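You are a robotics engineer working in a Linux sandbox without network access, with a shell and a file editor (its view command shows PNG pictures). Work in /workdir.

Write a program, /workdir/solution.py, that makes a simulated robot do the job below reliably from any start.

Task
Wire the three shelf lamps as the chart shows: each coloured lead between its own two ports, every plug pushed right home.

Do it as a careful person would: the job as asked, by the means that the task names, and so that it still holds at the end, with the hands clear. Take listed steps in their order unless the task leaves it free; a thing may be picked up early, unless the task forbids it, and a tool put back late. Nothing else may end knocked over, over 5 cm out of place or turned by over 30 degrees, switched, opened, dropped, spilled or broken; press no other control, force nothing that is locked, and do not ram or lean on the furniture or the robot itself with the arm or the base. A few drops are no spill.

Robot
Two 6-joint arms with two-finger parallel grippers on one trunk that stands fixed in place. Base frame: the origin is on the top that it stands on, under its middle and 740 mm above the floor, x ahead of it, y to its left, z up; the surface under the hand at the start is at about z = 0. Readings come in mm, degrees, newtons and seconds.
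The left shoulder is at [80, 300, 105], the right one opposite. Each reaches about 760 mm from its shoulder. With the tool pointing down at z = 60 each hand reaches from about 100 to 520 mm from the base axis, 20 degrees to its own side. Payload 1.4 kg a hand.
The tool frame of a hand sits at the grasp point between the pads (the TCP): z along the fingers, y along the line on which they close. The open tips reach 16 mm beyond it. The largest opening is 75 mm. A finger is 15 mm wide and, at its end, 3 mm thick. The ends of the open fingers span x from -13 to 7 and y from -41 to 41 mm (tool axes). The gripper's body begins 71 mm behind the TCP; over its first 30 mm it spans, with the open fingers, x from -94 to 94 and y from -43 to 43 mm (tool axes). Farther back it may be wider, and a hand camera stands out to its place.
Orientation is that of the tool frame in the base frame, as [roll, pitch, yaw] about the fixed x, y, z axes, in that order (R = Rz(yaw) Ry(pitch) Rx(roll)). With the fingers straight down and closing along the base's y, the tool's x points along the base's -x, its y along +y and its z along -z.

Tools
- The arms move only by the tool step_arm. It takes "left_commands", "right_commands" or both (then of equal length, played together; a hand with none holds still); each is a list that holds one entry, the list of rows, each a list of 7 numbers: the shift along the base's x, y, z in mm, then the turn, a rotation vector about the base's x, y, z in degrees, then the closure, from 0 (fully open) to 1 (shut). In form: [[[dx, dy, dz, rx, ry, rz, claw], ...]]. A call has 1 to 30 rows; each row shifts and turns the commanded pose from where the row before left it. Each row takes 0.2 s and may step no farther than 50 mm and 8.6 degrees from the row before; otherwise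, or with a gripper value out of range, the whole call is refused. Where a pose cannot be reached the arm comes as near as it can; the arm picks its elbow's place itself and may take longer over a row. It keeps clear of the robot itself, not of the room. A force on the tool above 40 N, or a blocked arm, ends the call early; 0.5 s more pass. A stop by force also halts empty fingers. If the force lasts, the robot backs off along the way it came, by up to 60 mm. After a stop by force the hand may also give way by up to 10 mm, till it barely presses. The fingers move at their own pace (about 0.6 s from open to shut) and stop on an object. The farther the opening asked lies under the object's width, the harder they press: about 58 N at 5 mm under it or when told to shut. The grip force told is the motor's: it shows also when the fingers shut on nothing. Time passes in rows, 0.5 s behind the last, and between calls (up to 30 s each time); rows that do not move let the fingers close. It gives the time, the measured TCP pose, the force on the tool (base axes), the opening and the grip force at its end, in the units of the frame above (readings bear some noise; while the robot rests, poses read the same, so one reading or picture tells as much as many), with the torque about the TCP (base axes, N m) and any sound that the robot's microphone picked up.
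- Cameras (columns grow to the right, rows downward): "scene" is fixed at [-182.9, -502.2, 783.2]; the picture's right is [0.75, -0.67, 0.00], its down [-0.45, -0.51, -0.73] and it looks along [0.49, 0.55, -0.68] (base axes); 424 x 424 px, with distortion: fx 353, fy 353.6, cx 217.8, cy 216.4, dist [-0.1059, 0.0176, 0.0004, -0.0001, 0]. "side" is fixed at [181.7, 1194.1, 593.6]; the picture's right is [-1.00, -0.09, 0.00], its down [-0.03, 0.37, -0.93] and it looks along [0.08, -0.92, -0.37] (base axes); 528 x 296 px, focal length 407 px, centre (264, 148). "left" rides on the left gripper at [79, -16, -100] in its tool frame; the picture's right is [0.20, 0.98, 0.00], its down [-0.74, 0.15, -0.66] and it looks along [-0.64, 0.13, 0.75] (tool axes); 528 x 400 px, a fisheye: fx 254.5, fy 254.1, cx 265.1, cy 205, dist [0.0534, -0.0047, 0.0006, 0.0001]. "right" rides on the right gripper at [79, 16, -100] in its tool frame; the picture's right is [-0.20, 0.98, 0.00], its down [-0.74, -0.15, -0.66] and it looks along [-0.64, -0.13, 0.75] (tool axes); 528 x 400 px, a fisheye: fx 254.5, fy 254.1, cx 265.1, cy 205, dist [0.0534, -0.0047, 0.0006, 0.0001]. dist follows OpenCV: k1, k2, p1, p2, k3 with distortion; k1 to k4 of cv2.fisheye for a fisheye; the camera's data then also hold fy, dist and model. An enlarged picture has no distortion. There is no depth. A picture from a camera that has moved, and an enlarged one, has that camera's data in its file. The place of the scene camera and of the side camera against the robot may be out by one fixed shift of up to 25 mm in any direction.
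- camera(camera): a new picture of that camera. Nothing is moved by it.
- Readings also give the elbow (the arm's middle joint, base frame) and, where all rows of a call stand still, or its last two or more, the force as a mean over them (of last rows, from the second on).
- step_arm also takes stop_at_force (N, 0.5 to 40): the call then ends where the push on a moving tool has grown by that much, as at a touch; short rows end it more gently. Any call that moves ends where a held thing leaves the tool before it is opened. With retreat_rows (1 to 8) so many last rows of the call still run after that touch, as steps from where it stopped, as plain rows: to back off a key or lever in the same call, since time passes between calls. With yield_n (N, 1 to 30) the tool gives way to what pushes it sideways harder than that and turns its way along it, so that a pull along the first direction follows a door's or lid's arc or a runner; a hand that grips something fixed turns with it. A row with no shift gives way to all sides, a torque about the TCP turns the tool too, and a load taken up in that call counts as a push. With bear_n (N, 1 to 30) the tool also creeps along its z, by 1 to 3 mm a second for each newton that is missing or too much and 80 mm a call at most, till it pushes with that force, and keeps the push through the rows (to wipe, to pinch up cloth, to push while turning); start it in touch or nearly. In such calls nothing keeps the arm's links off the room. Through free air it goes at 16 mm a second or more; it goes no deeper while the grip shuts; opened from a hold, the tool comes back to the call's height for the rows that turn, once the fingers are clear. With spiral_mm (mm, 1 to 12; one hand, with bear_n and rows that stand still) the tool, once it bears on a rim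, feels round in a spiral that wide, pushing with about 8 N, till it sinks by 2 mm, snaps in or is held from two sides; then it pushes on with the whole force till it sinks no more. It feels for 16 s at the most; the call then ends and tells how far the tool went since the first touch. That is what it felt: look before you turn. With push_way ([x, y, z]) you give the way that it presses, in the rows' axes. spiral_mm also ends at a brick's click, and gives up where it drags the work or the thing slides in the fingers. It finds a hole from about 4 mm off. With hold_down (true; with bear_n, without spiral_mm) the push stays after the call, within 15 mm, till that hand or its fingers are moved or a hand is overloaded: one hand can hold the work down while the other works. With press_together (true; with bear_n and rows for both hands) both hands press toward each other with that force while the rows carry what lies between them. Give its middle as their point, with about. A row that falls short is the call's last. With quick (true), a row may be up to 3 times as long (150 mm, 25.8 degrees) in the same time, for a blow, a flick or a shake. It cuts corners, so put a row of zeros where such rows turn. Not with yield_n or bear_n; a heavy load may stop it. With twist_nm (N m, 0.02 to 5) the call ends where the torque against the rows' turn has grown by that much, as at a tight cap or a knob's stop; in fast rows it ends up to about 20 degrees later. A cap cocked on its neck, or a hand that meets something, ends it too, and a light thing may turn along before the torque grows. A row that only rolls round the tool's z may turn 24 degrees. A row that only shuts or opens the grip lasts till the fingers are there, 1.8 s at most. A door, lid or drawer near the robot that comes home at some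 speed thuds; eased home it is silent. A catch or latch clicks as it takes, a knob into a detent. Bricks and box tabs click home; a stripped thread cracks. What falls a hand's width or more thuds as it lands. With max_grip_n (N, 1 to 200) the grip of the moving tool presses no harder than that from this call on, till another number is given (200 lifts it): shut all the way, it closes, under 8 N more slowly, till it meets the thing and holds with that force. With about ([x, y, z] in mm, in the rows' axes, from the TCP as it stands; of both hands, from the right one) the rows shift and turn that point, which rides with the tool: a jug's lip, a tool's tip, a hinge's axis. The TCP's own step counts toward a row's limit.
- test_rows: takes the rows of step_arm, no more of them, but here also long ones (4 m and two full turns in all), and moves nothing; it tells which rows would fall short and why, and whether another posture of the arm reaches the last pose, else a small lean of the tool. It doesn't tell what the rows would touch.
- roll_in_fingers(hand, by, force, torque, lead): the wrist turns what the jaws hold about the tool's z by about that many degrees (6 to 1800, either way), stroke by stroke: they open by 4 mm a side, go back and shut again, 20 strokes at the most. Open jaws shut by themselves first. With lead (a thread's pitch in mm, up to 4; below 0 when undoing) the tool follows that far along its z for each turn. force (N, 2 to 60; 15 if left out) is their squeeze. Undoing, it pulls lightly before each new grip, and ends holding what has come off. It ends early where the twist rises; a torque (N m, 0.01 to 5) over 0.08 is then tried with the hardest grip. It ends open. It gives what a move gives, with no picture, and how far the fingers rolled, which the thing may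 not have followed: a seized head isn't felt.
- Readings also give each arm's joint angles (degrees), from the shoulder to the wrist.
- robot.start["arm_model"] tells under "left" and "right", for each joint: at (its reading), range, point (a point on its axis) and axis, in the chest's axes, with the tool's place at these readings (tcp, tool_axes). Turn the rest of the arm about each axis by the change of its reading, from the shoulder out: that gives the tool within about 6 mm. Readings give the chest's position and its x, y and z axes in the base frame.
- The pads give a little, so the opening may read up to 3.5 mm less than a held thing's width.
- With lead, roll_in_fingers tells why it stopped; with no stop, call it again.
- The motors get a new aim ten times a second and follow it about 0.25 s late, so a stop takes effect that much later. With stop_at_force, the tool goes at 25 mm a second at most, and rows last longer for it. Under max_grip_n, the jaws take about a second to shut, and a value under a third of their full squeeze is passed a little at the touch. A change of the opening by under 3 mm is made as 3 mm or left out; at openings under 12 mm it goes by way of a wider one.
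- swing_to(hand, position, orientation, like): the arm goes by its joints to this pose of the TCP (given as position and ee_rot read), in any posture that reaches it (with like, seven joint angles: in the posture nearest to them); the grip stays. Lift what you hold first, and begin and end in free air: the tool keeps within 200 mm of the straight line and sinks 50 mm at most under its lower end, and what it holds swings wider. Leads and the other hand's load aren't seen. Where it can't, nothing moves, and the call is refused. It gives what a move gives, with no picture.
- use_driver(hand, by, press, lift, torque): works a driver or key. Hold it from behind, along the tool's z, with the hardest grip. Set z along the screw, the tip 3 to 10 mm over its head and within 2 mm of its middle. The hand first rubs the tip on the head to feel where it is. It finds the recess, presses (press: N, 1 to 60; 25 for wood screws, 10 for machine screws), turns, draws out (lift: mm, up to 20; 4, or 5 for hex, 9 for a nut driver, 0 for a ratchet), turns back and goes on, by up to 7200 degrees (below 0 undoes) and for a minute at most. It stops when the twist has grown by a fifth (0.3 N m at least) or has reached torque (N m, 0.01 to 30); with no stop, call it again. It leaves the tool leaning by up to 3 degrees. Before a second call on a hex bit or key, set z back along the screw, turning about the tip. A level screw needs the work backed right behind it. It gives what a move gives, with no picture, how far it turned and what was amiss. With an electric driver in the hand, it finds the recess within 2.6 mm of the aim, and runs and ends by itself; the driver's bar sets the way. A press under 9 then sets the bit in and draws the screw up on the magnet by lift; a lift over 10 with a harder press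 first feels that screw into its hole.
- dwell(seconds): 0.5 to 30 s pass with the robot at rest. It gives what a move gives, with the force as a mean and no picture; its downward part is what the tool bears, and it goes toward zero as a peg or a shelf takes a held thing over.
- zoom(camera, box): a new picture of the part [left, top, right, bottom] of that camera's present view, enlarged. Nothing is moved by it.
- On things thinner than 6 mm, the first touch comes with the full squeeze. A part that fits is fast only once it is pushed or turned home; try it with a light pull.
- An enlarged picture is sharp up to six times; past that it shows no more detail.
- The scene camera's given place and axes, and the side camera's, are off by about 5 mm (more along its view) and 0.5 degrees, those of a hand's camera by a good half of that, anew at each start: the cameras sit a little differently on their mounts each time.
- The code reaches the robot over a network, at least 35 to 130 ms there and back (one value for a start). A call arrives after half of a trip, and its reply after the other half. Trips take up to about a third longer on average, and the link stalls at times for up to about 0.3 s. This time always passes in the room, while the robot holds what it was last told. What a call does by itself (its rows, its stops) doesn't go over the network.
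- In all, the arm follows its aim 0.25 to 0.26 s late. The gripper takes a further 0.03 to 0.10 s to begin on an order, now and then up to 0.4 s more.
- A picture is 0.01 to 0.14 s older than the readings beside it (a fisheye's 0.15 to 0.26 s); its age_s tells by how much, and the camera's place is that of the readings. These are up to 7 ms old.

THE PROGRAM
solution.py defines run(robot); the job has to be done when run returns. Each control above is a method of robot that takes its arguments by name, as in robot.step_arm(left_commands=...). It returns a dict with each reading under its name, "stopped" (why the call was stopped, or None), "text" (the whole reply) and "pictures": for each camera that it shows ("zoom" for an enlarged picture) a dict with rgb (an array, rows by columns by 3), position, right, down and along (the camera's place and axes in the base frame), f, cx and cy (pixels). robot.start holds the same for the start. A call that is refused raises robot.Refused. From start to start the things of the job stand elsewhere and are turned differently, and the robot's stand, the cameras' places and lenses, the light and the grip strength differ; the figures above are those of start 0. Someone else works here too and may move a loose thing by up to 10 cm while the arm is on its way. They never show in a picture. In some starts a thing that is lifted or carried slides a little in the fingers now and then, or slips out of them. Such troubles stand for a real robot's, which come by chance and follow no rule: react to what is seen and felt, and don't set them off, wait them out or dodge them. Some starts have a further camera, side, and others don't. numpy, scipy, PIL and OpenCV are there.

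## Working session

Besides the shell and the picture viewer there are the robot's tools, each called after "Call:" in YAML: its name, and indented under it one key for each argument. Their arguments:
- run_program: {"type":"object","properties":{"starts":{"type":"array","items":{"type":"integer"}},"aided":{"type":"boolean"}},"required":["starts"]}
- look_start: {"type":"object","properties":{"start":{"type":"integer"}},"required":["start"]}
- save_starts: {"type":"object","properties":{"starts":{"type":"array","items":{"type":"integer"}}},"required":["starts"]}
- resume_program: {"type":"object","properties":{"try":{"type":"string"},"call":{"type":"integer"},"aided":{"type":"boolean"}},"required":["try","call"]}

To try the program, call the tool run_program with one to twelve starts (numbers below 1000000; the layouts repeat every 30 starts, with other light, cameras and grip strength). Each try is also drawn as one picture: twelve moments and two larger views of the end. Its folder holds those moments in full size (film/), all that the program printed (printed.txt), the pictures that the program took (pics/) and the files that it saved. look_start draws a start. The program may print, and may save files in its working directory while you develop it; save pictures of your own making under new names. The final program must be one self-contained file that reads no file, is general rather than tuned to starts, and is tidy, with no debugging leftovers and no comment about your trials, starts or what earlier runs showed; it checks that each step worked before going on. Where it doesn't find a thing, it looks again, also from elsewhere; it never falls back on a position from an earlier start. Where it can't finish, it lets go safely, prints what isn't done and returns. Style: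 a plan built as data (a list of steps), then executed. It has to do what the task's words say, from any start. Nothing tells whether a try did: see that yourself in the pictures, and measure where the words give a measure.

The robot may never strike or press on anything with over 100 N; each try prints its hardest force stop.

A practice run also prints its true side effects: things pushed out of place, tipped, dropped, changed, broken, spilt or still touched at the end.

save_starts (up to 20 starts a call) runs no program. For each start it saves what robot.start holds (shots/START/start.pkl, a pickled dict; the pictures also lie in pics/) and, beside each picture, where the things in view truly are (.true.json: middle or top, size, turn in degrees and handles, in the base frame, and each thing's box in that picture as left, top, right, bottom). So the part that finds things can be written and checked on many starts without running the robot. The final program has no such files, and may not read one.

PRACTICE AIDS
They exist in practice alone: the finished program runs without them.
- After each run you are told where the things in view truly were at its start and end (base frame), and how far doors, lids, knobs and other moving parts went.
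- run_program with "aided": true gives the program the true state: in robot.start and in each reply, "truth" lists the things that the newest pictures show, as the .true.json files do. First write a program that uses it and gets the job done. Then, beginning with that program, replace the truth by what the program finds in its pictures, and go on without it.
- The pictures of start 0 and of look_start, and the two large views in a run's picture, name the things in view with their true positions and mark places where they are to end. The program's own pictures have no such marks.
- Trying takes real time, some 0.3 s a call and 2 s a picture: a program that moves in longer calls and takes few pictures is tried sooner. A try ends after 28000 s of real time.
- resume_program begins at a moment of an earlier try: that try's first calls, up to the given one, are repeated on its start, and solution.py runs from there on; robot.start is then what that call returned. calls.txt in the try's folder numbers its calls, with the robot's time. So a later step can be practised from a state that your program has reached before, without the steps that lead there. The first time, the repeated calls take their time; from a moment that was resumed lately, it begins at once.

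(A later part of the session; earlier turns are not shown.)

```bash
cd /workdir; cat src/a_base.py src/b_board.py src/bb_chart.py src/c_hand.py
```

```text
"""Wire the three shelf lamps as the chart shows.

Units are mm, degrees and newtons. Poses are 4 x 4 matrices in the board's frame: the origin lies
on the table under the splitter's IN port, x points into the boxes, y to the left and z up.
"""
from collections import Counter, namedtuple
from itertools import combinations, islice, permutations, product

import cv2
import numpy as np
from scipy.optimize import linear_sum_assignment
from scipy.spatial.transform import Rotation

X, Y, Z = np.eye(3)


class Trouble(Exception):
    """A step did not work out."""


class Hidden(Trouble):
    """A plug is nowhere to be seen."""


class Stopped(Trouble):
    """A move ended before its last row."""

    def __init__(self, why, text):
        super().__init__(why)
        self.text = text


# ---------------------------------------------------------------- geometry

def unit(v):
    return v / (np.linalg.norm(v, axis=-1, keepdims=True) + 1e-12)


def turn(vector):
    return cv2.Rodrigues(np.radians(np.asarray(vector, float)))[0]


def turn_of(matrix):
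    return Rotation.from_matrix(matrix).as_rotvec(degrees=True)


def pose(place=(0, 0, 0), axes=np.eye(3)):
    result = np.eye(4)
    result[:3, :3], result[:3, 3] = axes, place
    return result


def inverse(frame):
    return pose(-frame[:3, 3] @ frame[:3, :3], frame[:3, :3].T)


def carry(frame, points):
    return np.asarray(points, float) @ frame[:3, :3].T + frame[:3, 3]


def twist(step):
    """The pose that a shift and a rotation vector, six numbers in all, stand for."""
    return pose(step[:3], turn(step[3:]))


def twist_of(frame):
    return np.r_[frame[:3, 3], turn_of(frame[:3, :3])]


def shifted(frame, by):
    return pose(frame[:3, 3] + by, frame[:3, :3])


def blend(a, b, share):
    axes = turn(share * turn_of(b[:3, :3] @ a[:3, :3].T)) @ a[:3, :3]
    return pose(a[:3, 3] + share * (b[:3, 3] - a[:3, 3]), axes)


def squared_up(axes):
    u, _, v = np.linalg.svd(axes)
    return u @ v


def heading_of(frame):
    return np.degrees(np.arctan2(frame[1, 0], frame[0, 0]))


def distance(a, b):
    return np.linalg.norm(a[:2] - b[:2])


def bell(value, width):
    return np.exp(-0.5 * (value / width) ** 2)


def wrapped(angle):
    return (angle + 180) % 360 - 180


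def solve(errors, x, spread, outlier=None, rounds=4):
    """Least squares with a prior of zero mean on x. Gives x and its information matrix."""
    x, prior = np.array(x, float), np.diag(1 / np.square(spread, dtype=float))
    for _ in range(rounds):
        e = errors(x)
        slope = np.stack([(errors(x + step) - e) / 1e-3 for step in np.eye(len(x)) * 1e-3], 1)
        weight = np.ones(len(e)) if outlier is None else 1 / (1 + (e / outlier) ** 2)
        information = slope.T @ (slope * weight[:, None]) + prior
        x -= np.linalg.solve(information, slope.T @ (weight * e) + prior @ x)
    return x, information


# ---------------------------------------------------------------- pictures

class View:
    """A picture with its lens. `frame` is the camera's pose: x right, y down, z along the view."""

    def __init__(self, picture, frame=None):
        self.rgb = picture["rgb"].astype(np.float32)
        self.focal = np.array([picture["f"], picture.get("fy", picture["f"])])
        self.centre = np.array([picture["cx"], picture["cy"]]) - 0.5
        self.fisheye = picture["dist"] if picture.get("model") == "fisheye" else None
        self.size = np.array(self.rgb.shape[1::-1])
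        self.frame = frame
        self.grey = cv2.GaussianBlur(self.rgb.mean(2), (0, 0), 0.5)
        self.root = cv2.GaussianBlur(np.sqrt(self.rgb + 4), (0, 0), 0.8)
        self.hidden = np.zeros(self.rgb.shape[:2], np.float32)
        if self.fisheye is not None:
            columns, rows = np.meshgrid(*map(np.arange, self.size))
            self.hidden[np.hypot(columns - self.centre[0], rows - self.centre[1]) > 256] = 1

    def project(self, points, frame=None):
        frame = self.frame if frame is None else frame
        ray = (points - frame[:3, 3]) @ frame[:3, :3]
        if self.fisheye is None:
            flat = ray[..., :2] / np.maximum(ray[..., 2:], 1e-3)
        else:
            out = np.hypot(ray[..., 0], ray[..., 1]) + 1e-9
            angle = np.arctan2(out, ray[..., 2])
            angle = angle * np.polyval([*self.fisheye[::-1], 1], angle ** 2)
            flat = ray[..., :2] * (angle / out)[..., None]
        return flat * self.focal + self.centre

    def sample(self, image, pixels, outside=None):
        grid = np.clip(pixels, -9, 9999).astype(np.float32).reshape(-1, pixels.shape[-2], 2)
        border = cv2.BORDER_REPLICATE if outside is None else cv2.BORDER_CONSTANT
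        values = cv2.remap(image, grid, None, cv2.INTER_LINEAR, borderMode=border,
                           borderValue=outside or 0)
        return values.reshape(pixels.shape[:-1] + image.shape[2:])

    def shows(self, pixels):
        return self.sample(self.hidden, pixels, outside=1) < 0.01

    def scale(self, points, frame=None):
        """Pixels to a millimetre at these points."""
        frame = self.frame if frame is None else frame
        ray = points - frame[:3, 3]
        depth = ray @ frame[:3, 2] if self.fisheye is None else np.linalg.norm(ray, axis=-1)
        return self.focal[0] / np.maximum(depth, 10)

    def normals(self, points, along, outward, frame=None):
        """The pixels of outline points and the outline's outward directions in the picture."""
        pixels = self.project(points, frame)
        across = unit(self.project(points + 0.1 * along, frame) - pixels)[:, ::-1] * [1, -1]
        side = ((self.project(points + 0.1 * outward, frame) - pixels) * across).sum(1)
        return pixels, across * np.sign(side)[:, None]

    def edges(self, image, pixels, across, reach):
        """The nearest strong edges along these directions, and their strengths.

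        In a grey image only rises count, in a colour image any change.
        """
        steps = np.arange(-np.ceil(reach) - 1.5, np.ceil(reach) + 1.6, 0.5)
        lines = pixels[:, None] + steps[:, None] * across[:, None]
        along = (across[:, ::-1] * [1, -1])[:, None]
        profile = sum(self.sample(image, lines + k * along) for k in (-1.5, -0.5, 0.5, 1.5)) / 4
        rise, steps = profile[:, 2:] - profile[:, :-2], steps[1:-1]
        rise = np.linalg.norm(rise, axis=2) if rise.ndim == 3 else rise
        peak = (rise[:, 1:-1] >= rise[:, :-2]) & (rise[:, 1:-1] >= rise[:, 2:])
        best = (peak * rise[:, 1:-1] * np.exp(-0.5 * (steps[1:-1] / reach) ** 2)).argmax(1)
        each = np.arange(len(best))
        before, at, after = (rise[each, best + k] for k in range(3))
        offset = steps[best + 1] + 0.5 * summit(before, at, after)
        return pixels + offset[:, None] * across, at * peak[each, best]


def summit(before, at, after):
    """Where the parabola through three evenly spaced values peaks."""
    return np.clip(0.5 * (before - after) / (before - 2 * at + after - 1e-9), -1, 1)


# ---------------------------------------------------------------- the board

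PORT_Z = 34.0
PORTS = {"power out": 335, "dimmer in": 242, "dimmer out": 198, "brass lamp": 100, "splitter in": 0,
         "splitter 1": -40, "splitter 2": -80, "splitter 3": -120, "white lamp": -225,
         "green lamp": -340}
BOXES = [((0, y - half, 11.2), (62, y + half, 62), 4.3) for y, half in
         ((335, 37.2), (220, 47.5), (100, 27.5), (-60, 85), (-225, 27.5), (-340, 27.5))]
PLANK = ((0.4, -400, 0), (70, 390, 11.6), 1.0)
Fix = namedtuple("Fix", "frame information share ports")


def port_place(port):
    return np.array([0, PORTS[port], PORT_Z])


def board_edges(spacing=4):
    """Points on the rounded edges of the boxes: core point, direction, side, radius, box."""
    rows = []
    for index, (low, high, radius) in enumerate(BOXES + [PLANK]):
        middle, half = np.add(low, high) / 2, np.subtract(high, low) / 2 - radius
        for axis, along in enumerate(np.eye(3)):
            count = max(1, int(2 * half[axis] / spacing))
            for signs in ((1, 1), (1, -1), (-1, 1), (-1, -1)):
                side = np.insert(signs, axis, 0)
                for share in (2 * np.arange(count) + 1) / count - 1:
                    rows.append([*middle + half * (side + 0.94 * share * along), *along, *side, radius, index])
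    return np.array(rows)


BOARD_EDGES = board_edges()


def board_outline(eye):
    """The outline of the board from this place: points, their directions, outward directions."""
    core, along, side, radius, owner = np.split(BOARD_EDGES, [3, 6, 9, 10], axis=1)
    outward = unit(np.cross(along, core - eye))
    outward *= np.sign((outward * side).sum(1, keepdims=True))
    points = core + radius * outward
    seen = (outward * side > -1e-9).all(1)
    for index, (low, high, _) in enumerate(BOXES + [PLANK]):
        a, b = ((np.add(corner, inset) - eye) / (points - eye + 1e-9) for corner, inset in ((low, .8), (high, -.8)))
        enter, leave = np.minimum(a, b).max(1), np.maximum(a, b).min(1)
        seen &= (enter >= leave) | (enter >= 1) | (owner[:, 0] == index)
    return points[seen], along[seen], outward[seen]


def find_hole(view, frame, place, reach):
    """The pixel of the port's hole within this many mm of its expected place, or None."""
    pitch, rim = 0.25, 22
    half = int(reach / pitch) + rim
    y, z = np.meshgrid(*[np.arange(-half, half + 1) * pitch] * 2)
    patch = view.sample(view.grey, view.project(place + np.stack([0 * y, y, z], -1), frame))
    radius = np.hypot(*np.meshgrid(*[np.arange(-rim, rim + 1) * pitch] * 2)).astype(np.float32)
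    disc = np.clip((radius - 3.0) / 0.8, -0.5, 0.5)
    ring = np.exp(-0.5 * ((radius - 3.3) / 0.45) ** 2) - np.float32(0.3) * (radius < 2.8)
    score = np.maximum(*(cv2.matchTemplate(patch, form, cv2.TM_CCOEFF_NORMED) for form in (disc, ring)))
    _, best, _, (a, b) = cv2.minMaxLoc(score)
    if best < 0.7 or min(a, b) == 0 or max(a, b) == len(score) - 1:
        return None
    offset = np.array([a + summit(*score[b, a - 1:a + 2]), b + summit(*score[b - 1:b + 2, a])])
    return view.project(place + np.r_[0, (offset + rim - half) * pitch], frame)


def fit_board(view, guess, empty, reaches=(8, 5, 3, 2), spread=(4, 4, 4, 1, 1, 1)):
    """The camera's pose from the board's outline and the holes of the empty ports."""
    x, information, share, holes = np.zeros(6), None, 0, {}
    for reach in reaches:
        frame = guess @ twist(x)
        points, along, outward = board_outline(frame[:3, 3])
        pixels, across = view.normals(points, along, outward, frame)
        keep = view.shows(pixels + 3 * across) & view.shows(pixels - 3 * across)
        keep &= view.scale(points, frame) > 0.6
        if keep.sum() < 30:
            return None
        points, across = points[keep], across[keep]
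        found, strength = view.edges(view.root, pixels[keep], across, reach)
        weight = (strength > 0.3) / 1.2
        holes = {}
        for port in empty:
            place = port_place(port)
            scale = view.scale(place, frame)
            if scale > 0.9 and view.shows(view.project(place + 3.5 * np.array([Y, -Y, Z, -Z]), frame)).all():
                hole = find_hole(view, frame, place, max(1.5, reach / scale))
                if hole is not None:
                    holes[port] = hole
        places = np.reshape([port_place(port) for port in holes], (-1, 3))
        centres = np.reshape(list(holes.values()), (-1, 2))

        def errors(step):
            trial = guess @ twist(step)
            outline = ((view.project(points, trial) - found) * across).sum(1) * weight
            return np.r_[outline, np.tile((view.project(places, trial) - centres).ravel(), 12)]

        x, information = solve(errors, x, spread, outlier=reach / 5)
        share = np.mean((np.abs(errors(x)[:len(points)]) < 0.8) & (weight > 0))
    return Fix(guess @ twist(x), information, share, list(holes))


def search_board(view):
    """The camera's pose when the board may stand anywhere along the table."""
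    blurred = cv2.GaussianBlur(view.root, (0, 0), 1.5)
    gx, gy = (cv2.Sobel(blurred, cv2.CV_32F, *order) / 8 for order in ((1, 0), (0, 1)))
    tensor = np.dstack([(gx * gx - gy * gy).sum(2), 2 * (gx * gy).sum(2)])
    tensor /= np.linalg.norm(tensor, axis=2, keepdims=True) + 0.15 ** 2
    tensor[view.hidden > 0] = 0
    guesses = []
    for y in np.arange(-260, 261, 5):
        points, along, outward = board_outline(view.frame[:3, 3] + Y * y)
        near = view.scale(points - Y * y) > 0.6
        points, along, outward = points[near], along[near], outward[near]
        steps = np.arange(-60, 61, 3)
        for yaw in np.arange(-10, 11, 2) if near.sum() > 30 else ():
            frame = pose(view.frame[:3, 3] + Y * y, turn(Z * yaw) @ view.frame[:3, :3])
            _, across = view.normals(points, along, outward, frame)
            doubled = np.stack([across[:, 0] ** 2 - across[:, 1] ** 2, 2 * across.prod(1)], 1)
            seen = view.sample(tensor, view.project(points - steps[:, None, None] * X, frame), outside=0)
            scores = (seen * doubled).sum((1, 2))
            guesses.append((scores.max(), shifted(frame, X * steps[scores.argmax()])))
    frames = []
    for _, frame in sorted(guesses, key=lambda guess: -guess[0]):
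        if len(frames) < 10 and all(np.abs(twist_of(inverse(other) @ frame) / [15, 15, 15, 4, 4, 4]).max() > 1
                                    for other in frames):
            frames.append(frame)
    fixes = [fit_board(view, frame, PORTS, (12, 8, 6, 4, 3, 2), (10, 10, 10, 3, 3, 3)) for frame in frames]
    return max(filter(None, fixes), key=lambda fix: fix.share + 0.1 * len(fix.ports), default=None)


# ---------------------------------------------------------------- the chart

CHART_FOOT, CHART_UP = np.array([104, 0, 98]), np.array([0.5, 0, 0.866])
INKS = {"red": (0.28, 0.9, 1), "orange": (0.12, 0.58, 1), "yellow": (0.05, 0.25, 1), "blue": (1, 0.8, 0.38),
        "black": (0.9, 0.93, 1)}        # how much red, green and blue light each ink takes away


def chart_readings(view):
    """Count what lines across the chart's wires say: the colours at the ports, from left to right.

    The chart draws the ports in a row, in the order that they have on the board. Just under that
    row a line crosses one wire to a port, and so each colour twice.
    """
    names, readings = list(INKS) * 2, Counter()
    inks = unit(np.array([INKS[name] for name in names]))
    y, up = np.meshgrid(np.arange(360, -360, -1), np.arange(90, 240, 2))
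    for slant in np.linspace(-0.09, 0.09, 7):
        pixels = view.project(CHART_FOOT + y[..., None] * Y + (up + slant * y)[..., None] * CHART_UP)
        light = cv2.GaussianBlur(np.log(view.sample(view.rgb, pixels) + 3), (5, 1), 1.0)
        paper = cv2.morphologyEx(light, cv2.MORPH_CLOSE, np.ones((1, 15), np.uint8))
        ink = cv2.blur(paper - light, (3, 1))
        strength, white = ink.max(2), paper.min(2)
        wires = (strength > 0.18) & (strength == cv2.dilate(strength, np.ones((1, 11), np.uint8)))
        wires &= (white > np.percentile(white, 90) - 0.45) & view.shows(pixels)
        for row in np.flatnonzero(wires.sum(1) == len(PORTS)):
            match = unit(ink[row, wires[row]]) @ inks.T
            wire, chosen = linear_sum_assignment(-match)
            if (match[wire, chosen] > np.maximum(0.96, match.max(1) - 0.02)).all():
                readings[tuple(names[k] for k in chosen)] += 1
    return readings


# ---------------------------------------------------------------- the hand

FINGER_OUTLINE = np.array([(-52.4, 0, -47.3), (-6.3, 0, 15.9), (5.9, 0, 15.7), (6.1, 2.7, 15.8),
                           (6.2, 7.6, -11.7), (6.4, 20.4, -42.5)])
FINGER_PARTS = [[(6, 0, 16), (6, 2.7, 16), (-6.3, 0, 16), (-6.3, 2.7, 16), (6, 0, -12), (6, 7.6, -12), (-27, 0, -12)],
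                [(6, 0, -12), (6, 7.6, -12), (-27, 0, -12), (6.5, 22, -43), (7, 23, -62), (7, 0, -62),
                 (-60, 0, -56), (-30, 19, -50)]]
PALM = [(8, -44, -56), (8, 44, -56), (-20, -44, -64), (-20, 44, -64), (14, -44, -84), (14, 44, -84)]


def camera_mount(side):
    sign = 1 if side == "left" else -1
    right, along = np.array([0.2032 * sign, 0.979, 0]), np.array([-0.643, 0.1335 * sign, 0.754])
    return pose((78.8, -16.4 * sign, -100.2), squared_up(np.column_stack([right, np.cross(along, right), along])))


def on_finger(points, gap, sign):
    return (np.array(points, float) + Y * gap / 2) * [1, sign, 1]


def hand_cover(view, mount, gap, margin):
    """The mask of the pixels that the hand itself takes up, widened by a margin in mm."""
    mask = np.zeros(view.hidden.shape, np.uint8)
    for corners in [on_finger(part, gap, sign) for part in FINGER_PARTS for sign in (1, -1)] + [np.array(PALM, float)]:
        shares = np.linspace(0, 1, 5)[:, None, None, None]
        points = (shares * corners[:, None] + (1 - shares) * corners).reshape(-1, 3)
        pixels = np.clip(view.project(points, mount), -5000, 5000).round().astype(np.int32)
        cv2.fillConvexPoly(mask, cv2.convexHull(pixels), 1)
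    size = 2 * round(margin * view.focal[0] / 130) + 1
    return cv2.dilate(mask, cv2.getStructuringElement(cv2.MORPH_ELLIPSE, (size, size))).astype(np.float32)


def fit_mount(view, mount):
    """The camera's pose on the hand from the outline of the open fingers, and the share that fits."""
    points, along, outward = [], [], []
    for sign in (1, -1):
        corners = on_finger(FINGER_OUTLINE, 75, sign)
        for k, (first, last, count) in enumerate(((.3, .95, 12), (.2, .8, 4), (.3, .7, 6), (.1, .85, 10), (.1, .7, 8))):
            for share in np.linspace(first, last, count):
                points.append(corners[k] + share * (corners[k + 1] - corners[k]))
                along.append(unit(corners[k + 1] - corners[k]))
                outward.append(Z if k == 2 else Y * sign * (1 if k > 2 else -1))
    points, along, outward = map(np.array, (points, along, outward))
    x, zoom = np.zeros(6), view.focal[0] / 254
    for reach in (14, 10, 6, 4, 2):
        pixels, across = view.normals(points, along, outward, mount @ twist(x))
        found, strength = view.edges(view.grey, pixels, across, reach * zoom)
        weight = ((strength > 2) & view.shows(pixels)) / (0.4 * zoom)

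        def errors(step):
            return ((view.project(points, mount @ twist(step)) - found) * across).sum(1) * weight

        x, _ = solve(errors, x, (3, 3, 4, 0.25, 0.25, 0.25), outlier=reach / 2)
    return mount @ twist(x), np.mean((np.abs(errors(x)) < 2) & (weight > 0))
```

```bash
cd /workdir; cat src/d_plug.py
```

```text
# ---------------------------------------------------------------- the plugs
# A plug's frame lies in the middle of its body's front face, with x toward the tip.

BODY, RADIUS, BARREL, SLEEVE = 26.0, 6.4, 10.0, 10.0
AXIS_Z = 6.5
HUES = {"red": (8, 22), "orange": (-49, 17), "yellow": (-88, 19), "blue": (135, 30)}     # against the table
COLOURS = [*HUES, "black"]


class Plug:
    def __init__(self, colour, frame, score):
        self.colour, self.frame, self.score = colour, frame, score

    @property
    def middle(self):
        return middle_of(self.frame)


def lying(place, heading):
    return pose((place[0], place[1], AXIS_Z), turn(Z * heading))


def middle_of(frame):
    return carry(frame, -X * BODY / 2)


def crosses(eye, points, back, front, radius):
    """Whether the rays from the eye through these points meet a cylinder on the plug's axis."""
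    rays = points - eye
    slope = rays[:, 1:] / np.where(np.abs(rays[:, :1]) < 1e-6, 1e-6, rays[:, :1])
    x = np.clip(eye[0] - slope @ eye[1:] / (slope ** 2).sum(1), back, front)
    return np.linalg.norm(eye[1:] + (x - eye[0])[:, None] * slope, axis=1) < radius


def plug_outline(eye):
    """The outline of body and sleeve from this place in the plug's frame, as in board_outline."""
    sideways = unit(np.cross(X, eye))
    toward = np.cross(sideways, X)
    x = np.r_[np.linspace(-1.5, 2 - BODY, 10), -BODY - np.linspace(2, 9, 5)][:, None]
    radius = np.interp(-x, (BODY - 1, BODY, BODY + SLEEVE), (RADIUS, 4.0, 2.8))
    tilt = np.minimum(radius / (eye @ toward), 0.99)
    angles = np.radians(np.arange(0, 360, 12))[:, None]
    radial = np.cos(angles) * sideways + np.sin(angles) * toward
    parts = []
    for sign, end, rounding in ((1, 0, 0.4), (-1, -BODY, 1.0)):
        outward = sign * sideways * np.sqrt(1 - tilt ** 2) + toward * tilt
        parts.append(np.hstack([X * x + radius * outward, X + 0 * x, outward]))
        core, along = X * (end - sign * rounding) + radial * (RADIUS - rounding), np.cross(X, radial)
        outward = unit(np.cross(along, core - eye))
        outward *= np.sign((outward * (radial + sign * X)).sum(1, keepdims=True))
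        on_rim = np.minimum((outward * radial).sum(1), sign * outward[:, 0]) >= 0
        parts.append(np.hstack([core + rounding * outward, along, outward])[on_rim])
    points, along, outward = np.split(np.vstack(parts), 3, axis=1)
    clear = ~np.any([crosses(eye, points + 0.8 * outward, *part) for part in (
        (0.3 - BODY, -0.3, RADIUS), (-BODY - SLEEVE, -BODY, 3.4), (-BODY - 30, -BODY - SLEEVE, 3), (0, BARREL, 3))], 0)
    return points[clear], along[clear], outward[clear]


def tints(rgb):
    """Redness and blueness against green, and brightness, all as logarithms."""
    red, green, blue = np.moveaxis(np.log(rgb + 3), -1, 0)
    return np.stack([1.5 * (red - green), blue - green, green], -1)


def ramp(values, none, full):
    return np.clip((values - none) / (full - none), 0, 1).astype(np.float32)


def table_grid(view, z, pitch):
    """The places in front of the board that the picture shows well enough, and their pixels."""
    eye = view.frame[:3, 3]
    x, y = np.meshgrid(np.arange(-420, -5, pitch), eye[1] + np.arange(-400, 400, pitch))
    places = np.stack([x, y, 0 * x + z], -1)
    pixels = view.project(places)
    good = view.shows(pixels) & (np.abs(y) < 630) & (view.scale(places) > 0.6) & (unit(eye - places)[..., 2] > 0.2)
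    return places[good], pixels[good]


def colour_maps(view, table):
    """For each colour of lead, how far every pixel may be of it, and how far it surely is.

    The two differ under a cable that crosses it, and for black, which is hard to tell from its
    shadow. A gleam is a pale streak in a strong colour, and is given the colour around it.
    """
    tint = tints(cv2.GaussianBlur(view.rgb, (0, 0), 0.8)) - table
    scale = view.focal[0] / max(100, 1.2 * view.frame[2, 3])

    def closed(image, width):
        return cv2.morphologyEx(image, cv2.MORPH_CLOSE, np.ones((2 * int(width * scale / 2) + 1,) * 2, np.uint8))

    chroma, darkness = tint[..., :2], closed(tint[..., 2], 24) - tint[..., 2]
    strength = np.linalg.norm(chroma, axis=2)
    gleam = (closed(strength, 8) > np.maximum(strength + 0.08, 0.7)) & (strength > 0.15)
    gleam &= closed(tint[..., 2], 8) - tint[..., 2] < 0.1
    around = cv2.GaussianBlur(np.dstack([chroma, 1 + 0 * strength]) * strength[..., None] ** 4, (0, 0), 2 * scale)
    chroma = np.where(gleam[..., None], around[..., :2] / (around[..., 2:] + 1e-6), chroma)
    strength, hue = np.linalg.norm(chroma, axis=2), np.degrees(np.arctan2(chroma[..., 1], chroma[..., 0]))
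    maps = {colour: np.dstack([ramp(strength, 0.3, 0.6) * ramp(np.abs(wrapped(hue - middle)), width + 5, width - 5)] * 2)
            for colour, (middle, width) in HUES.items()}
    cool, grey = ramp(cv2.GaussianBlur(chroma @ np.array([-0.56, 0.83]), (0, 0), 1.0), 0, 0.1), ramp(strength, 0.75, 0.55)
    dark = grey * ramp(darkness + 0.25 * cool * ramp(darkness, 0.2, 0.5), 0.55, 0.9)
    dark = np.maximum(dark, closed(dark, 6) * cool * grey)
    maps["black"] = np.dstack([dark * (0.85 + 0.15 * cool), dark * (0.3 + 0.7 * cool)])
    for colour in COLOURS:
        crossing = cv2.dilate(np.max([maps[other][..., 1] for other in COLOURS if other != colour], 0), None)
        maps[colour][..., 0] = np.maximum(maps[colour][..., 0], 0.9 * crossing * closed(maps[colour][..., 1], 9))
    return maps


def table_tint(view):
    _, pixels = table_grid(view, 0, 6)
    tint = tints(view.rgb[tuple(pixels.round().astype(int).T[::-1])])
    return np.median(tint[tint[:, 2] >= np.median(tint[:, 2])], 0)


def likeness(view, image, frame, shifts):
    """How well a plug in this frame, moved by each of these shifts, fills its outline in a colour map."""
    eye = carry(inverse(frame), view.frame[:3, 3])
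    points, _, outward = plug_outline(eye)
    tail, nose = X * np.linspace(-BODY - 3, -BODY - 16, 8)[:, None], X * np.linspace(3, 16, 8)[:, None]
    tail, nose = (line[~crosses(eye, line, -BODY, 0, RADIUS + 1)] for line in (tail, nose))
    probes = np.vstack([points - 1.8 * outward, tail, points + 2.2 * outward, nose])
    inside = np.arange(len(probes)) < len(points) + len(tail)
    pixels = view.project(carry(frame, probes) + shifts[:, None])
    values, seen = view.sample(image, pixels), view.shows(pixels)
    means = [(values[..., k] * seen)[:, part].sum(1) / np.maximum(seen[:, part].sum(1), 0.8 * part.sum())
             for k, part in enumerate((inside, ~inside))]
    return means[0] - means[1]


def find_plugs(view, maps, colours):
    """The plugs of these colours that lie on the table in this picture."""
    places, pixels = table_grid(view, AXIS_Z, 2)
    rows, columns = pixels.round().astype(int).T[::-1]
    found = []
    for colour in colours:
        mask = (cv2.GaussianBlur(maps[colour][..., 0], (0, 0), 1.0) > 0.4).astype(np.uint8)
        depth = cv2.distanceTransform(mask, cv2.DIST_L2, 5)[rows, columns] / view.scale(places)
        left = np.flatnonzero((depth > 3.6) & (depth < 12))
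        for _ in range(12):
            if not len(left):
                break
            seed = places[left[np.abs(depth[left] - 6.5).argmin()]]
            near = np.linalg.norm(places[left] - seed, axis=1) < 24
            shifts, left = places[left[near]] - seed, left[~near]
            trials = []
            for heading in range(0, 360, 10):
                frame = lying(seed, heading) @ pose(X * BODY / 2)
                scores = likeness(view, maps[colour], frame, shifts)
                trials.append((scores.max(), shifted(frame, shifts[scores.argmax()])))
            score, frame = max(trials, key=lambda trial: trial[0])
            whole = carry(frame, [(BARREL, 0, 0), (-BODY - SLEEVE - 6, 0, 0), (-BODY / 2, 0, 0)])
            if score > 0.55 and view.shows(view.project(whole)).all():
                better, _ = fit_plug(view, frame, colour, (2, 2, 0.01, 0.01, 0.01, 5), (1.5, 1.5, 1))
                refit = likeness(view, maps[colour], better, np.zeros((1, 3)))[0]
                found.append(Plug(colour, better if refit > score - 0.08 else frame, max(score, refit)))
    plugs = []
    for plug in sorted(found, key=lambda plug: -plug.score):
        if all(np.linalg.norm(middle_of(plug.frame) - middle_of(other.frame)) > (20 if other.colour == plug.colour else 9)
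               for other in plugs):
            plugs.append(plug)
    return plugs


def refind_plug(view, guess, colour):
    """The frame of a lying plug that is expected close to this one, and how well it shows there."""
    shifts = np.array([(x, y, 0) for x in np.arange(-6, 6.1, 1.5) for y in np.arange(-6, 6.1, 1.5)])
    trials = []
    for angle in (0, -5, 5, -10, 10):
        frame = guess @ pose(-X * BODY / 2, turn(Z * angle)) @ pose(X * BODY / 2)
        scores = likeness(view, view.maps[colour], frame, shifts) - 0.01 * np.linalg.norm(shifts, axis=1) - 0.003 * abs(angle)
        trials.append((scores.max(), shifted(frame, shifts[scores.argmax()])))
    score, frame = max(trials, key=lambda trial: trial[0])
    better, _ = fit_plug(view, frame, colour, (2, 2, 0.01, 0.01, 0.01, 5), (1.5, 1, 0.6))
    refit = likeness(view, view.maps[colour], better, np.zeros((1, 3)))[0]
    return better if refit > score - 0.08 else frame, max(score, refit)


def fit_plug(view, guess, colour, spread, reaches=(4, 2.5, 1.5, 1, 0.6)):
    """The plug's frame from its outline, and the share of the outline that fits."""
    x, share = np.zeros(6), 0
    image = tints(cv2.GaussianBlur(view.rgb, (0, 0), 0.5 + view.scale(guess[:3, 3]) / 8))
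    for reach in reaches:
        plug = guess @ twist(x)
        camera = inverse(plug) @ view.frame
        scale = view.scale(plug[:3, 3])
        inner = view.project(np.array([(along, side, 0) for along in np.linspace(-5, 5 - BODY, 6)
                                       for side in (-3, 0, 3)]), camera)
        points, along, outward = plug_outline(camera[:3, 3])
        pixels, across = view.normals(points, along, outward, camera)
        keep = view.shows(pixels)
        if keep.sum() < 8 or view.shows(inner).sum() < 3:
            return plug, 0
        own = np.median(view.sample(image, inner)[view.shows(inner)], 0)
        unlike = np.linalg.norm((image - own) * [1, 1, 0.6 if colour == "black" else 0.1], axis=2).astype(np.float32)
        points, across = points[keep], across[keep]
        found, strength = view.edges(unlike, pixels[keep], across, max(1.5, reach * scale))
        weight = (strength > 0.02) / (0.15 * scale + 0.3)

        def errors(step):
            return ((view.project(points, inverse(guess @ twist(step)) @ view.frame) - found) * across).sum(1) * weight

        x, _ = solve(errors, x, spread, outlier=1 + reach)
        share = np.mean((np.abs(errors(x)) < 2) & (weight > 0))
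    return guess @ twist(x), share


def seated_frame(port, depth=0.0):
    return pose(port_place(port) + X * depth)


def stand_out(view, port, colour):
    """How far a plug stands out of its port in a picture from straight above, or None if it isn't there.

    The plug's rear rim is measured against the front edges of the board.
    """
    for reach in (2, 1):
        points, along, outward = board_outline(view.frame[:3, 3])
        near = (np.abs(points - port_place(port))[:, :2] < (5, 35)).all(1) & (along[:, 1] > 0.5) & (outward[:, 0] < -0.5)
        if near.any():
            pixels, across = view.normals(points[near], along[near], outward[near])
            scale = view.scale(points[near])
            found, strength = view.edges(view.root, pixels, across, reach * scale.mean())
            misses = (((found - pixels) * across).sum(1) / scale)[view.shows(pixels) & (strength > 0.1)]
            view.frame = shifted(view.frame, X * (np.median(misses) if len(misses) > 3 else 0))
    cover = port_place(port) + [(x, y, RADIUS) for x in (-5, 40) for y in (-15, 15)]
    cv2.fillConvexPoly(view.hidden, cv2.convexHull(np.clip(view.project(cover), -3000, 3000).astype(np.int32)), 1)
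    shifts = np.array([(x, y, 0) for x in np.arange(-10, 1.1) for y in np.arange(-3, 3.1)])
    scores = likeness(view, view.maps[colour], seated_frame(port), shifts) + 0.002 * shifts[:, 0]
    frame, share = fit_plug(view, shifted(seated_frame(port), shifts[scores.argmax()]), colour,
                            (3, 1, 0.3, 0.01, 0.5, 2), (3, 1.5, 1, 0.6))
    view.fit = frame, scores.max(), share  #dbg
    return -frame[0, 3] if scores.max() > 0.35 else None


# ---------------------------------------------------------------- the cables

AROUND = np.stack(np.meshgrid(np.arange(-45, 21), np.arange(-24, 25), -2), -1)[:, :, 0].astype(float)
HOOP_HEIGHTS = (0, 12, 24, 36, 48, 60)


def cable_mask(view, colour, places, width=3):
    pixels = view.project(places)
    mask = (view.sample(view.maps[colour][..., 1], pixels) > 0.5) & view.shows(pixels)
    return cv2.morphologyEx(mask.astype(np.uint8), cv2.MORPH_OPEN, np.ones((width, width), np.uint8)) > 0


def cables_around(view, frame, colour, tied):
    """Which of the places AROUND a plug have a cable lying on them, and which may have one in the air.

    The leads that are tied to a port stand off the table, and one picture doesn't tell how far.
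    """
    eye = carry(inverse(frame), view.frame[:3, 3])
    low, high = np.zeros((2, *AROUND.shape[:2]), bool)
    for height in HOOP_HEIGHTS if tied else (0,):
        places = AROUND + Z * height
        body, tail, barrel = (crosses(eye, places.reshape(-1, 3), *part).reshape(low.shape) for part in (
            (-BODY - 2, 2, RADIUS + 2), (-BODY - 60, -BODY, 8), (0, BARREL + 3, 4.5)))
        for other in COLOURS:
            mask = cable_mask(view, other, carry(frame, places))
            mask &= ~(body | tail | barrel) if other == colour else True
            mask &= ~(barrel | body & (colour == "blue")) if other == "black" else True
            mask = cv2.morphologyEx(mask.astype(np.uint8), cv2.MORPH_OPEN, np.ones((3, 3), np.uint8)) > 0
            low |= mask & (height == 0)
            high |= mask & (other in tied)
    return low, high


def cable_on_top(view, frame, colour, tied):
    """Whether a lead that is tied to a port lies over this plug. Blue in the shade looks black."""
    others = tied - {colour} - ({"black"} if colour == "blue" else set())
    places = np.stack(np.meshgrid(np.arange(4 - BODY, BARREL, 0.5), np.arange(-4, 4.1, 0.5), RADIUS - 1), -1)[:, :, 0]
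    on_body = places[..., 0] < -2
    on_barrel = (np.abs(places[..., 1]) < 2.5) & ~on_body
    return any((cable_mask(view, other, carry(frame, places - 3 * Z * on_barrel[..., None]), 5)
                & (on_body | on_barrel & (other != "black"))).sum() > 30 for other in others)


def pulls(view, colour, spot, tied):
    """Ways to move the plug at a spot into the open by its cable, the best first.

    Each is a frame on a free stretch of the cable and a shift that keeps clear of the tied leads.
    """
    corner = np.array([spot[0] - 200, spot[1] - 200, 0])
    grid = corner + np.stack(np.meshgrid(np.arange(400), np.arange(400), 2.5, indexing="ij"), -1)[:, :, 0]
    own = cable_mask(view, colour, grid, 2)
    depth = cv2.distanceTransform(np.uint8(own), cv2.DIST_L2, 5)
    barred = np.any([grid[..., 0] > -45] + [cable_mask(view, other, grid + Z * height, 2)
                                            for other in tied - {colour} for height in HOOP_HEIGHTS[:4]], 0)
    taken = np.any([barred] + [cable_mask(view, other, grid, 2) for other in COLOURS if other != colour], 0)
    way, space, room = (cv2.distanceTransform(np.uint8(~mask), cv2.DIST_L2, 5)
                        for mask in (barred, taken, taken | (depth > 4.5) | ~view.shows(view.project(grid))))

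    def at(image, place):
        return image[tuple(np.clip(place - corner, 0, 399).astype(int)[:2])]

    costs = np.linalg.norm((grid - spot)[..., :2], axis=2) + 8 * np.maximum(0, 18 - room)
    costs[(depth < 1.5) | (room < 9)] = np.inf
    found = []
    for _ in range(16):
        cost, best = costs.min(), np.unravel_index(costs.argmin(), costs.shape)
        if np.isinf(cost):
            break
        away = np.linalg.norm(grid - grid[best], axis=2)
        costs[away < 12] = np.inf
        points = grid[(away < 10) & own]
        sizes, axes = np.linalg.eigh(np.cov(points[:, :2].T))
        if sizes[1] < max(18, 5 * sizes[0]):
            continue
        place = points.mean(0)
        for bearing, length in product(range(0, 360, 30), (40, 60, 80)):
            shift = turn(Z * bearing) @ X * length
            trail = (place + shift - spot) * [1, 1, 0]
            gain = np.linalg.norm(trail) - distance(place, spot)
            if gain > 25 and all(at(way, place + share * shift) > 9 for share in np.linspace(0, 1, 12)):
                landing = spot + unit(trail) * gain
                total = 0.3 * cost - 3 * min(at(space, landing), 30) + 25 * unit(trail)[0] + max(0, -220 - landing[0])
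                found.append((total, lying(place, np.degrees(np.arctan2(axes[1, 1], axes[0, 1]))), shift))
    return [pull[1:] for pull in sorted(found, key=lambda pull: pull[0])]


def hoop_depth(ports, place):
    """How far a place lies inside the hoop that a lead is likely to make between two ports."""
    a, b = (port_place(port)[:2] for port in ports)
    t = np.linspace(0, 1, 25)[:, None]
    curve = a + (b - a) * t * t * (3 - 2 * t) - X[:2] * (45 + (720 - 1.1 * distance(a, b)) * t * (1 - t))
    return cv2.pointPolygonTest(np.float32([a, *curve, b]), place[:2].tolist(), True)
```

```bash
cd /workdir; cat src/e_arm.py src/f_room.py src/i_plan.py
```

```text
# ---------------------------------------------------------------- the arms

FRICTION = np.array([0.4, 1.0, 1.0, 1.15, 0.85, 0.9])           # degrees that a joint trails its aim
STIFFNESS = np.radians([80, 80, 80, 10, 10, 10]) * 1000         # N mm to a degree
TURNING = [0, 1, 3, 4, 5, 6]
BOARD_AHEAD = 450                                               # the middle of the search for the board
DOWN = np.diag([-1.0, 1.0, -1.0])


def leaning(place, heading, lean):
    """The tool's pose with the fingers pointing down, and forward along this heading by the lean."""
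    return pose(place, turn(Z * heading) @ turn(-Y * lean) @ DOWN)


class Chain:
    """The kinematics of one arm in the robot's base frame."""

    def __init__(self, model, chest):
        self.rest = np.array(model["at"])[TURNING]
        self.low, self.high = np.array(model["range"])[TURNING].T
        self.points = np.array(model["point"])[TURNING] + chest
        self.axes = unit(np.array(model["axis"])[TURNING])
        self.tool = pose(np.add(model["tcp"], chest), squared_up(np.transpose(model["tool_axes"])))

    def links(self, joints):
        """The tool's pose, and a point on each joint's axis with that axis."""
        frame, pivots, axes = np.eye(4), [], []
        for axis, point, angle in zip(self.axes, self.points, joints - self.rest):
            pivots.append(carry(frame, point))
            axes.append(frame[:3, :3] @ axis)
            swing = turn(axis * angle)
            frame = frame @ pose(point - swing @ point, swing)
        return frame @ self.tool, np.array(pivots), np.array(axes)

    def forward(self, joints):
        return self.links(joints)[0]

    def slopes(self, joints, point=(0, 0, 0)):
        """The tool's pose, and how a point of it shifts and turns with each joint."""
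        tool, pivots, axes = self.links(joints)
        return tool, np.vstack([np.radians(np.cross(axes, carry(tool, point) - pivots)).T, axes.T])

    def inverse(self, goal, joints=None):
        if joints is None:
            out = carry(goal, -166 * Z) - self.points[0]
            bearing = np.degrees(np.arctan2(out[1], out[0]))
            joints = np.array([-bearing, 15, 100, 50, 90, wrapped(heading_of(goal @ pose(axes=turn(Z * 90))) - 90 - bearing)])
        for _ in range(25):
            tool, slopes = self.slopes(joints)
            error = np.r_[goal[:3, 3] - tool[:3, 3], turn_of(goal[:3, :3] @ tool[:3, :3].T)]
            if np.abs(error).max() < 0.005:
                return joints
            step = np.linalg.lstsq(slopes, error, rcond=1e-4)[0]
            joints = joints + step * min(1, 20 / np.abs(step).max())
        return None

    def margin(self, joints):
        """Degrees left to the nearest limit, or to the stretched elbow."""
        return -np.inf if joints is None else min((joints - self.low).min(), (self.high - joints).min(), joints[2] - 25)


class Arm:
    """One arm with its camera. It learns from its pictures of the board where it truly is."""

    def __init__(self, robot, side):
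        self.robot, self.side = robot, side
        self.chain = Chain(robot.start["arm_model"][side], robot.start["chest position"])
        self.read(robot.start)
        self.aim, self.bias = self.chain.forward(self.joints), np.zeros(6)
        self.gap, self.held, self.wide = 75.0, None, None
        self.mount = camera_mount(side)
        self.stand, self.errors, self.fixes = pose(-BOARD_AHEAD * X), np.zeros(18), []
        self.local, self.local_joints = np.zeros(6), self.joints

    def read(self, reply):
        self.reply = reply  #dbg
        told = np.array(reply[self.side + "_joint angles"])[TURNING]
        axes = Rotation.from_euler("xyz", reply[self.side + "_ee_rot"], degrees=True).as_matrix()
        joints = self.chain.inverse(pose(reply[self.side + "_position"], axes), told)
        self.joints = told if joints is None else joints
        self.opening = reply[self.side + "_finger_gap"]

    # ---- where the tool truly is

    def base(self, errors=None):
        errors = self.errors if errors is None else errors
        return pose((*errors[:2], 0), turn(Z * errors[2])) @ self.stand

    def modelled(self, joints, errors):
        """The tool's pose with the base's place, joint offsets, sag and a last twist put right."""
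        sag = np.r_[0, errors[9:12], 0, 0] * (joints - self.chain.rest) / 100
        return self.base(errors) @ self.chain.forward(joints + errors[3:9] + sag) @ twist(errors[12:])

    def tool(self, joints=None):
        joints = self.joints if joints is None else joints
        fade = np.exp(-0.5 * np.sum(((joints - self.local_joints) / 20) ** 2))
        return self.modelled(joints, self.errors) @ twist(fade * self.local)

    def own_side(self, place, heading, lean):
        """A pose that is given in the base frame for the left arm, mirrored for the right one."""
        sign = 1 if self.side == "left" else -1
        return self.base() @ leaning(np.multiply(place, [1, sign, 1]), heading * sign, lean)

    def joints_for(self, goal, near=None):
        """The joint readings at which the tool truly has this pose, or None if it is out of reach."""
        back = inverse(self.base())
        joints = self.chain.inverse(back @ goal) if near is None else near
        for _ in range(3):
            if joints is not None:
                joints = self.chain.inverse(back @ goal @ inverse(back @ self.tool(joints)) @ self.chain.forward(joints), joints)
        return joints if self.chain.margin(joints) > 3 else None

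    def learn(self, fix, joints):
        """Take in where the camera was seen to be at these joint readings."""
        slack = np.diag(np.square([0.6, 0.6, 0.6, 0.2, 0.2, 0.2]))
        weight = np.linalg.cholesky(np.linalg.inv(np.linalg.inv(fix.information) + slack)).T
        self.fixes = self.fixes[:6] + self.fixes[6:][-20:] + [(joints, inverse(fix.frame), weight)]
        spread = [30, 30, 5] + [2] * 6 + [1.5] * 3 + [1.5] * 3 + [0.5] * 3

        def errors(x):
            return np.concatenate([w @ twist_of(seen @ self.modelled(angles, x) @ self.mount)
                                   for angles, seen, w in self.fixes])

        self.errors, _ = solve(errors, self.errors, spread, outlier=3, rounds=2 if len(self.fixes) > 4 else 6)
        camera = self.modelled(joints, self.errors) @ self.mount
        step = np.linalg.solve(fix.information + np.linalg.inv(4 * slack),
                               fix.information @ twist_of(inverse(camera) @ fix.frame))
        self.local, self.local_joints = twist_of(self.mount @ twist(step) @ inverse(self.mount)), joints

    # ---- pictures

    def view(self, picture, margin):
        view = View(picture, self.tool() @ self.mount)
        gap = self.opening if self.held is None else 2 * RADIUS
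        view.hidden = np.maximum(view.hidden, hand_cover(view, self.mount, gap, margin))
        return view

    def look(self, margin=1.0):
        self.wide = self.view(self.robot.camera(camera=self.side)["pictures"][self.side], margin)
        return self.wide

    def zoom(self, place, width):
        """An enlarged picture of this many millimetres around a place."""
        frame = self.tool() @ self.mount
        half = np.clip(self.wide.scale(place, frame) * width / 2, 40, 150)
        middle = np.clip(self.wide.project(place, frame), half, self.wide.size - half)
        box = [int(round(k)) for k in (*(middle - half), *(middle + half))]
        return self.view(self.robot.zoom(camera=self.side, box=box)["pictures"]["zoom"], 0.3)

    # ---- moving

    def play(self, aims, gap=None):
        """Send the motors through these joint angles. Gives the robot's replies as text."""
        self.gap = self.gap if gap is None else gap
        claw = float(np.clip(1 - self.gap / 75, 0, 1))
        rows, aim = [], self.aim
        for goal in (self.chain.forward(joints + self.bias) for joints in aims):
            size = max(np.linalg.norm(goal[:3, 3] - aim[:3, 3]) / 45,
                       np.linalg.norm(turn_of(goal[:3, :3] @ aim[:3, :3].T)) / 8)
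            for left in range(int(size) + 1, 0, -1):
                part = blend(aim, goal, 1 / left)
                shift = np.round(part[:3, 3] - aim[:3, 3], 1)
                swing = np.round(turn_of(part[:3, :3] @ aim[:3, :3].T), 1)
                aim = pose(aim[:3, 3] + shift, turn(swing) @ aim[:3, :3])
                rows.append(([*shift.tolist(), *swing.tolist(), claw], aim))
        text = ""
        for first in range(0, len(rows), 30):
            batch = rows[first:first + 30]
            reply = self.robot.step_arm(**{self.side + "_commands": [[row for row, _ in batch]]})
            self.read(reply)
            self.aim, text = batch[-1][1], text + reply["text"]
            trace(self, reply)  #dbg
            if reply["stopped"] or "out of reach" in reply["text"]:
                self.aim, self.bias = self.chain.forward(self.joints), np.zeros(6)
                raise Stopped(f"the {self.side} arm did not get there: {reply['stopped'] or 'out of reach'}", text)
        return text

    def line(self, joints, goal, step):
        """Joint angles along a straight line of the tool from these angles on, or None."""
        start, path = self.tool(joints), [joints]
        size = max(np.linalg.norm(goal[:3, 3] - start[:3, 3]) / step,
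                   np.linalg.norm(turn_of(goal[:3, :3] @ start[:3, :3].T)) / min(7, step / 3))
        for share in np.linspace(0, 1, int(size) + 2)[1:]:
            path.append(self.joints_for(blend(start, goal, share), path[-1]))
            if path[-1] is None:
                return None
        return path[1:]

    def led(self, path):
        """The aims for a path, each joint led ahead by its friction."""
        lead, aims = np.zeros(6), []
        for before, joints in zip([self.joints, *path], path):
            lead = np.clip(lead + 8 * (joints - before), -FRICTION, FRICTION)
            aims.append(joints + 0.8 * lead)
        return aims

    def move(self, goal, step=30, gap=None):
        path = self.line(self.joints, goal, step)
        if path is None:
            raise Trouble(f"the {self.side} arm can't go that way")
        self.play(self.led(path) + path[-1:], gap)

    def settle(self, goal, within=(2.5, 2.5, 0.9), tries=3):
        """Come to rest at a pose close by. Swinging the aims ever less leaves no friction standing."""
        joints = self.joints_for(goal, self.joints)
        if joints is None:
            raise Trouble(f"the {self.side} arm can't reach there")
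        sizes = [*np.repeat([1.3, -1.15, 1.0, -0.85, 0.7, -0.5], 2), 0]
        for _ in range(tries):
            self.play([joints + size * FRICTION * [1, 1, -1, 1, 1, 1] for size in sizes])
            self.bias = np.clip(self.bias + 0.6 * (joints - self.joints), -2, 2)
            if (np.abs(self.tool()[:3, 3] - goal[:3, 3]) < within).all():
                break

    def strain(self, joints, force):
        """How far the aims have to lead to press on the held plug with this force."""
        slopes = self.chain.slopes(joints, self.held[:3, 3])[1][:3]
        return slopes.T @ (force @ self.base()[:3, :3]) * np.degrees(1) / STIFFNESS

    def grip(self, gap):
        self.play([self.joints] * 4, gap)


# ---------------------------------------------------------------- keeping clear

def spaced(corners, pitch):
    """Points along the lines between all of these corners."""
    corners = np.array(corners, float)
    return np.vstack([np.linspace(a, b, int(np.linalg.norm(b - a) / pitch) + 2)
                      for k, a in enumerate(corners) for b in corners[k + 1:]])


FINGER_SKIN = np.vstack([spaced(FINGER_PARTS[0], 7), spaced(FINGER_PARTS[1], 14),
                         spaced([(-52, 0, -47), (-52, 18, -50), (-94, 0, -66), (-94, 18, -66)], 10)])
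HAND_SKIN = np.vstack([spaced([(x, y, z) for x in (-94, 20) for y in (-43, 43) for z in (-71, -101)], 16),
                       spaced([(x, y, z) for x in (60, 97) for y in (-38, 38) for z in (-88, -130)], 16),
                       spaced([(x, y, z) for x in (-35, 35) for y in (-35, 35) for z in (-101, -200)], 25)])
FIXTURES = [(low, high) for low, high, _ in BOXES + [PLANK]] + [
    ((15, 205, 62), (50, 235, 80)), ((85, -700, 0), (400, 700, 400))] + [
    ((12, PORTS[port] - 24, 62), (70, PORTS[port] + 24, 129)) for port in PORTS if "lamp" in port]


def clearance(arm, joints, gap, taken):
    """How far the hand stays from the table, the board, the plugs in it and the rest of the robot."""
    tool, base = arm.tool(joints), arm.base()
    fingers = carry(tool, np.vstack([on_finger(FINGER_SKIN, gap, sign) for sign in (1, -1)]))
    hand = carry(tool, HAND_SKIN)
    points = np.vstack([fingers, hand])
    boxes = FIXTURES + [((-45, PORTS[port] - 7, 25), (0, PORTS[port] + 7, 41)) for port in taken]
    low, high = np.array(boxes).transpose(1, 0, 2)[:, :, None]
    room = np.linalg.norm(np.maximum(0, np.maximum(low - points, points - high)), axis=2).min()
    other = -1 if arm.side == "left" else 1
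    posts = carry(base, [(60, 300, 0), (60, -300, 0), (0, 0, 0), (180, 330 * other, 0), (300, 330 * other, 0)])
    wrist = carry(base, arm.chain.links(joints)[1][3:5])
    sides = min(points[:, 1].min(), wrist[:, 1].min() - 40) - (PLANK[0][1] - 190)
    return min(room, sides, hand[:, 2].min() - 15, fingers[:, 2].min() + 10,
               np.linalg.norm(points[:, :2] - posts[:, None, :2], axis=2).min() - 70)


def stance(arm, tool, gap, taken, room=4):
    """The joint angles for this pose of the tool if it is within reach and clear, else None."""
    joints = arm.joints_for(tool)
    return joints if joints is not None and clearance(arm, joints, gap, taken) > room else None


def route(arm, goal, taken, height=75):
    """A clear way for the tool to a pose: up, across and down."""
    start, end = arm.tool(), arm.joints_for(goal)
    if end is None:
        raise Trouble(f"the {arm.side} arm can't reach there")
    gap = max(arm.gap, arm.opening)
    needed = min(8, *(clearance(arm, joints, gap, taken) - 1.5 for joints in (arm.joints, end)))
    for rise, back in ((0, 0), (0, 40), (30, 0), (30, 60), (60, 30), (-30, 0), (0, 100)):
        first, last = (shifted(tool, [min(0, -30 - back - tool[0, 3]) * (back > 0), 0, max(0, height + rise - tool[2, 3])])
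                       for tool in (start, goal))
        up, over = arm.line(arm.joints, first, 20), arm.joints_for(last, end)
        down = None if up is None or over is None else arm.line(over, goal, 20)
        if down is None:
            continue
        steps = int(max(np.abs(over - up[-1]).max() / 5, np.linalg.norm(first[:3, 3] - last[:3, 3]) / 35)) + 2
        for across in (arm.line(up[-1], last, 35), list(np.linspace(up[-1], over, steps)[1:])):
            if across is not None and np.abs(across[-1] - over).max() < 1 and all(
                    clearance(arm, joints, gap, taken) > needed for joints in up + across + down):
                return up + across + down
    raise Trouble(f"the {arm.side} arm has no clear way")


# ---------------------------------------------------------------- the plan

TRIES = 8
Step = namedtuple("Step", "name subject action arguments")


def preparation(job):
    steps = []
    for arm in job.arms:
        steps += [Step(f"find the board with the {arm.side} hand", arm.side, job.find_board, [arm]),
                  Step(f"look over the {arm.side} side", arm.side, job.survey, [arm])]
    return steps + [Step("read the chart", "chart", job.read_chart, [])]


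def wiring_plan(job):
    """The steps that are left: plugs to put in, then a look at every plug that has not had one since."""
    ports = [port for port in job.open_ports() if job.failures[port] < TRIES]
    steps = [Step(f"put a {job.wiring[port]} plug into {port}", port, job.connect, [port]) for port in ports]
    order = list(PORTS)[::1 if job.active is job.arms[0] else -1]
    return steps or [Step(f"check {port}", port, job.check, [port]) for port in order
                     if port in job.seated - job.checked and job.failures[port] < TRIES and job.pressed[port] < 4]


def execute(job, steps):
    """Carry out steps until one fails. Gives whether all of them worked."""
    for step in steps:
        note("==", step.name)  #dbg
        try:
            step.action(*step.arguments)
        except (Trouble, job.robot.Refused) as trouble:
            note("!!", trouble)  #dbg
            print(f"Could not {step.name}: {trouble}.")
            job.failures[step.subject] += 1
            job.recover()
            return False
    return True


def run(robot):
    job = Job(robot)
    if all(any(execute(job, [step]) for _ in range(3)) for step in preparation(job)):
        while steps := wiring_plan(job):
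            note("plan", *[step.subject for step in steps])  #dbg
            execute(job, steps)
    any(execute(job, [Step("take the hands away", "hands", job.park, [])]) for _ in range(3))
    left = [port for port in PORTS if port not in job.checked]
    print("Not done: " + ", ".join(left) + "." if left else "All ten plugs are in their ports and right home.")
```

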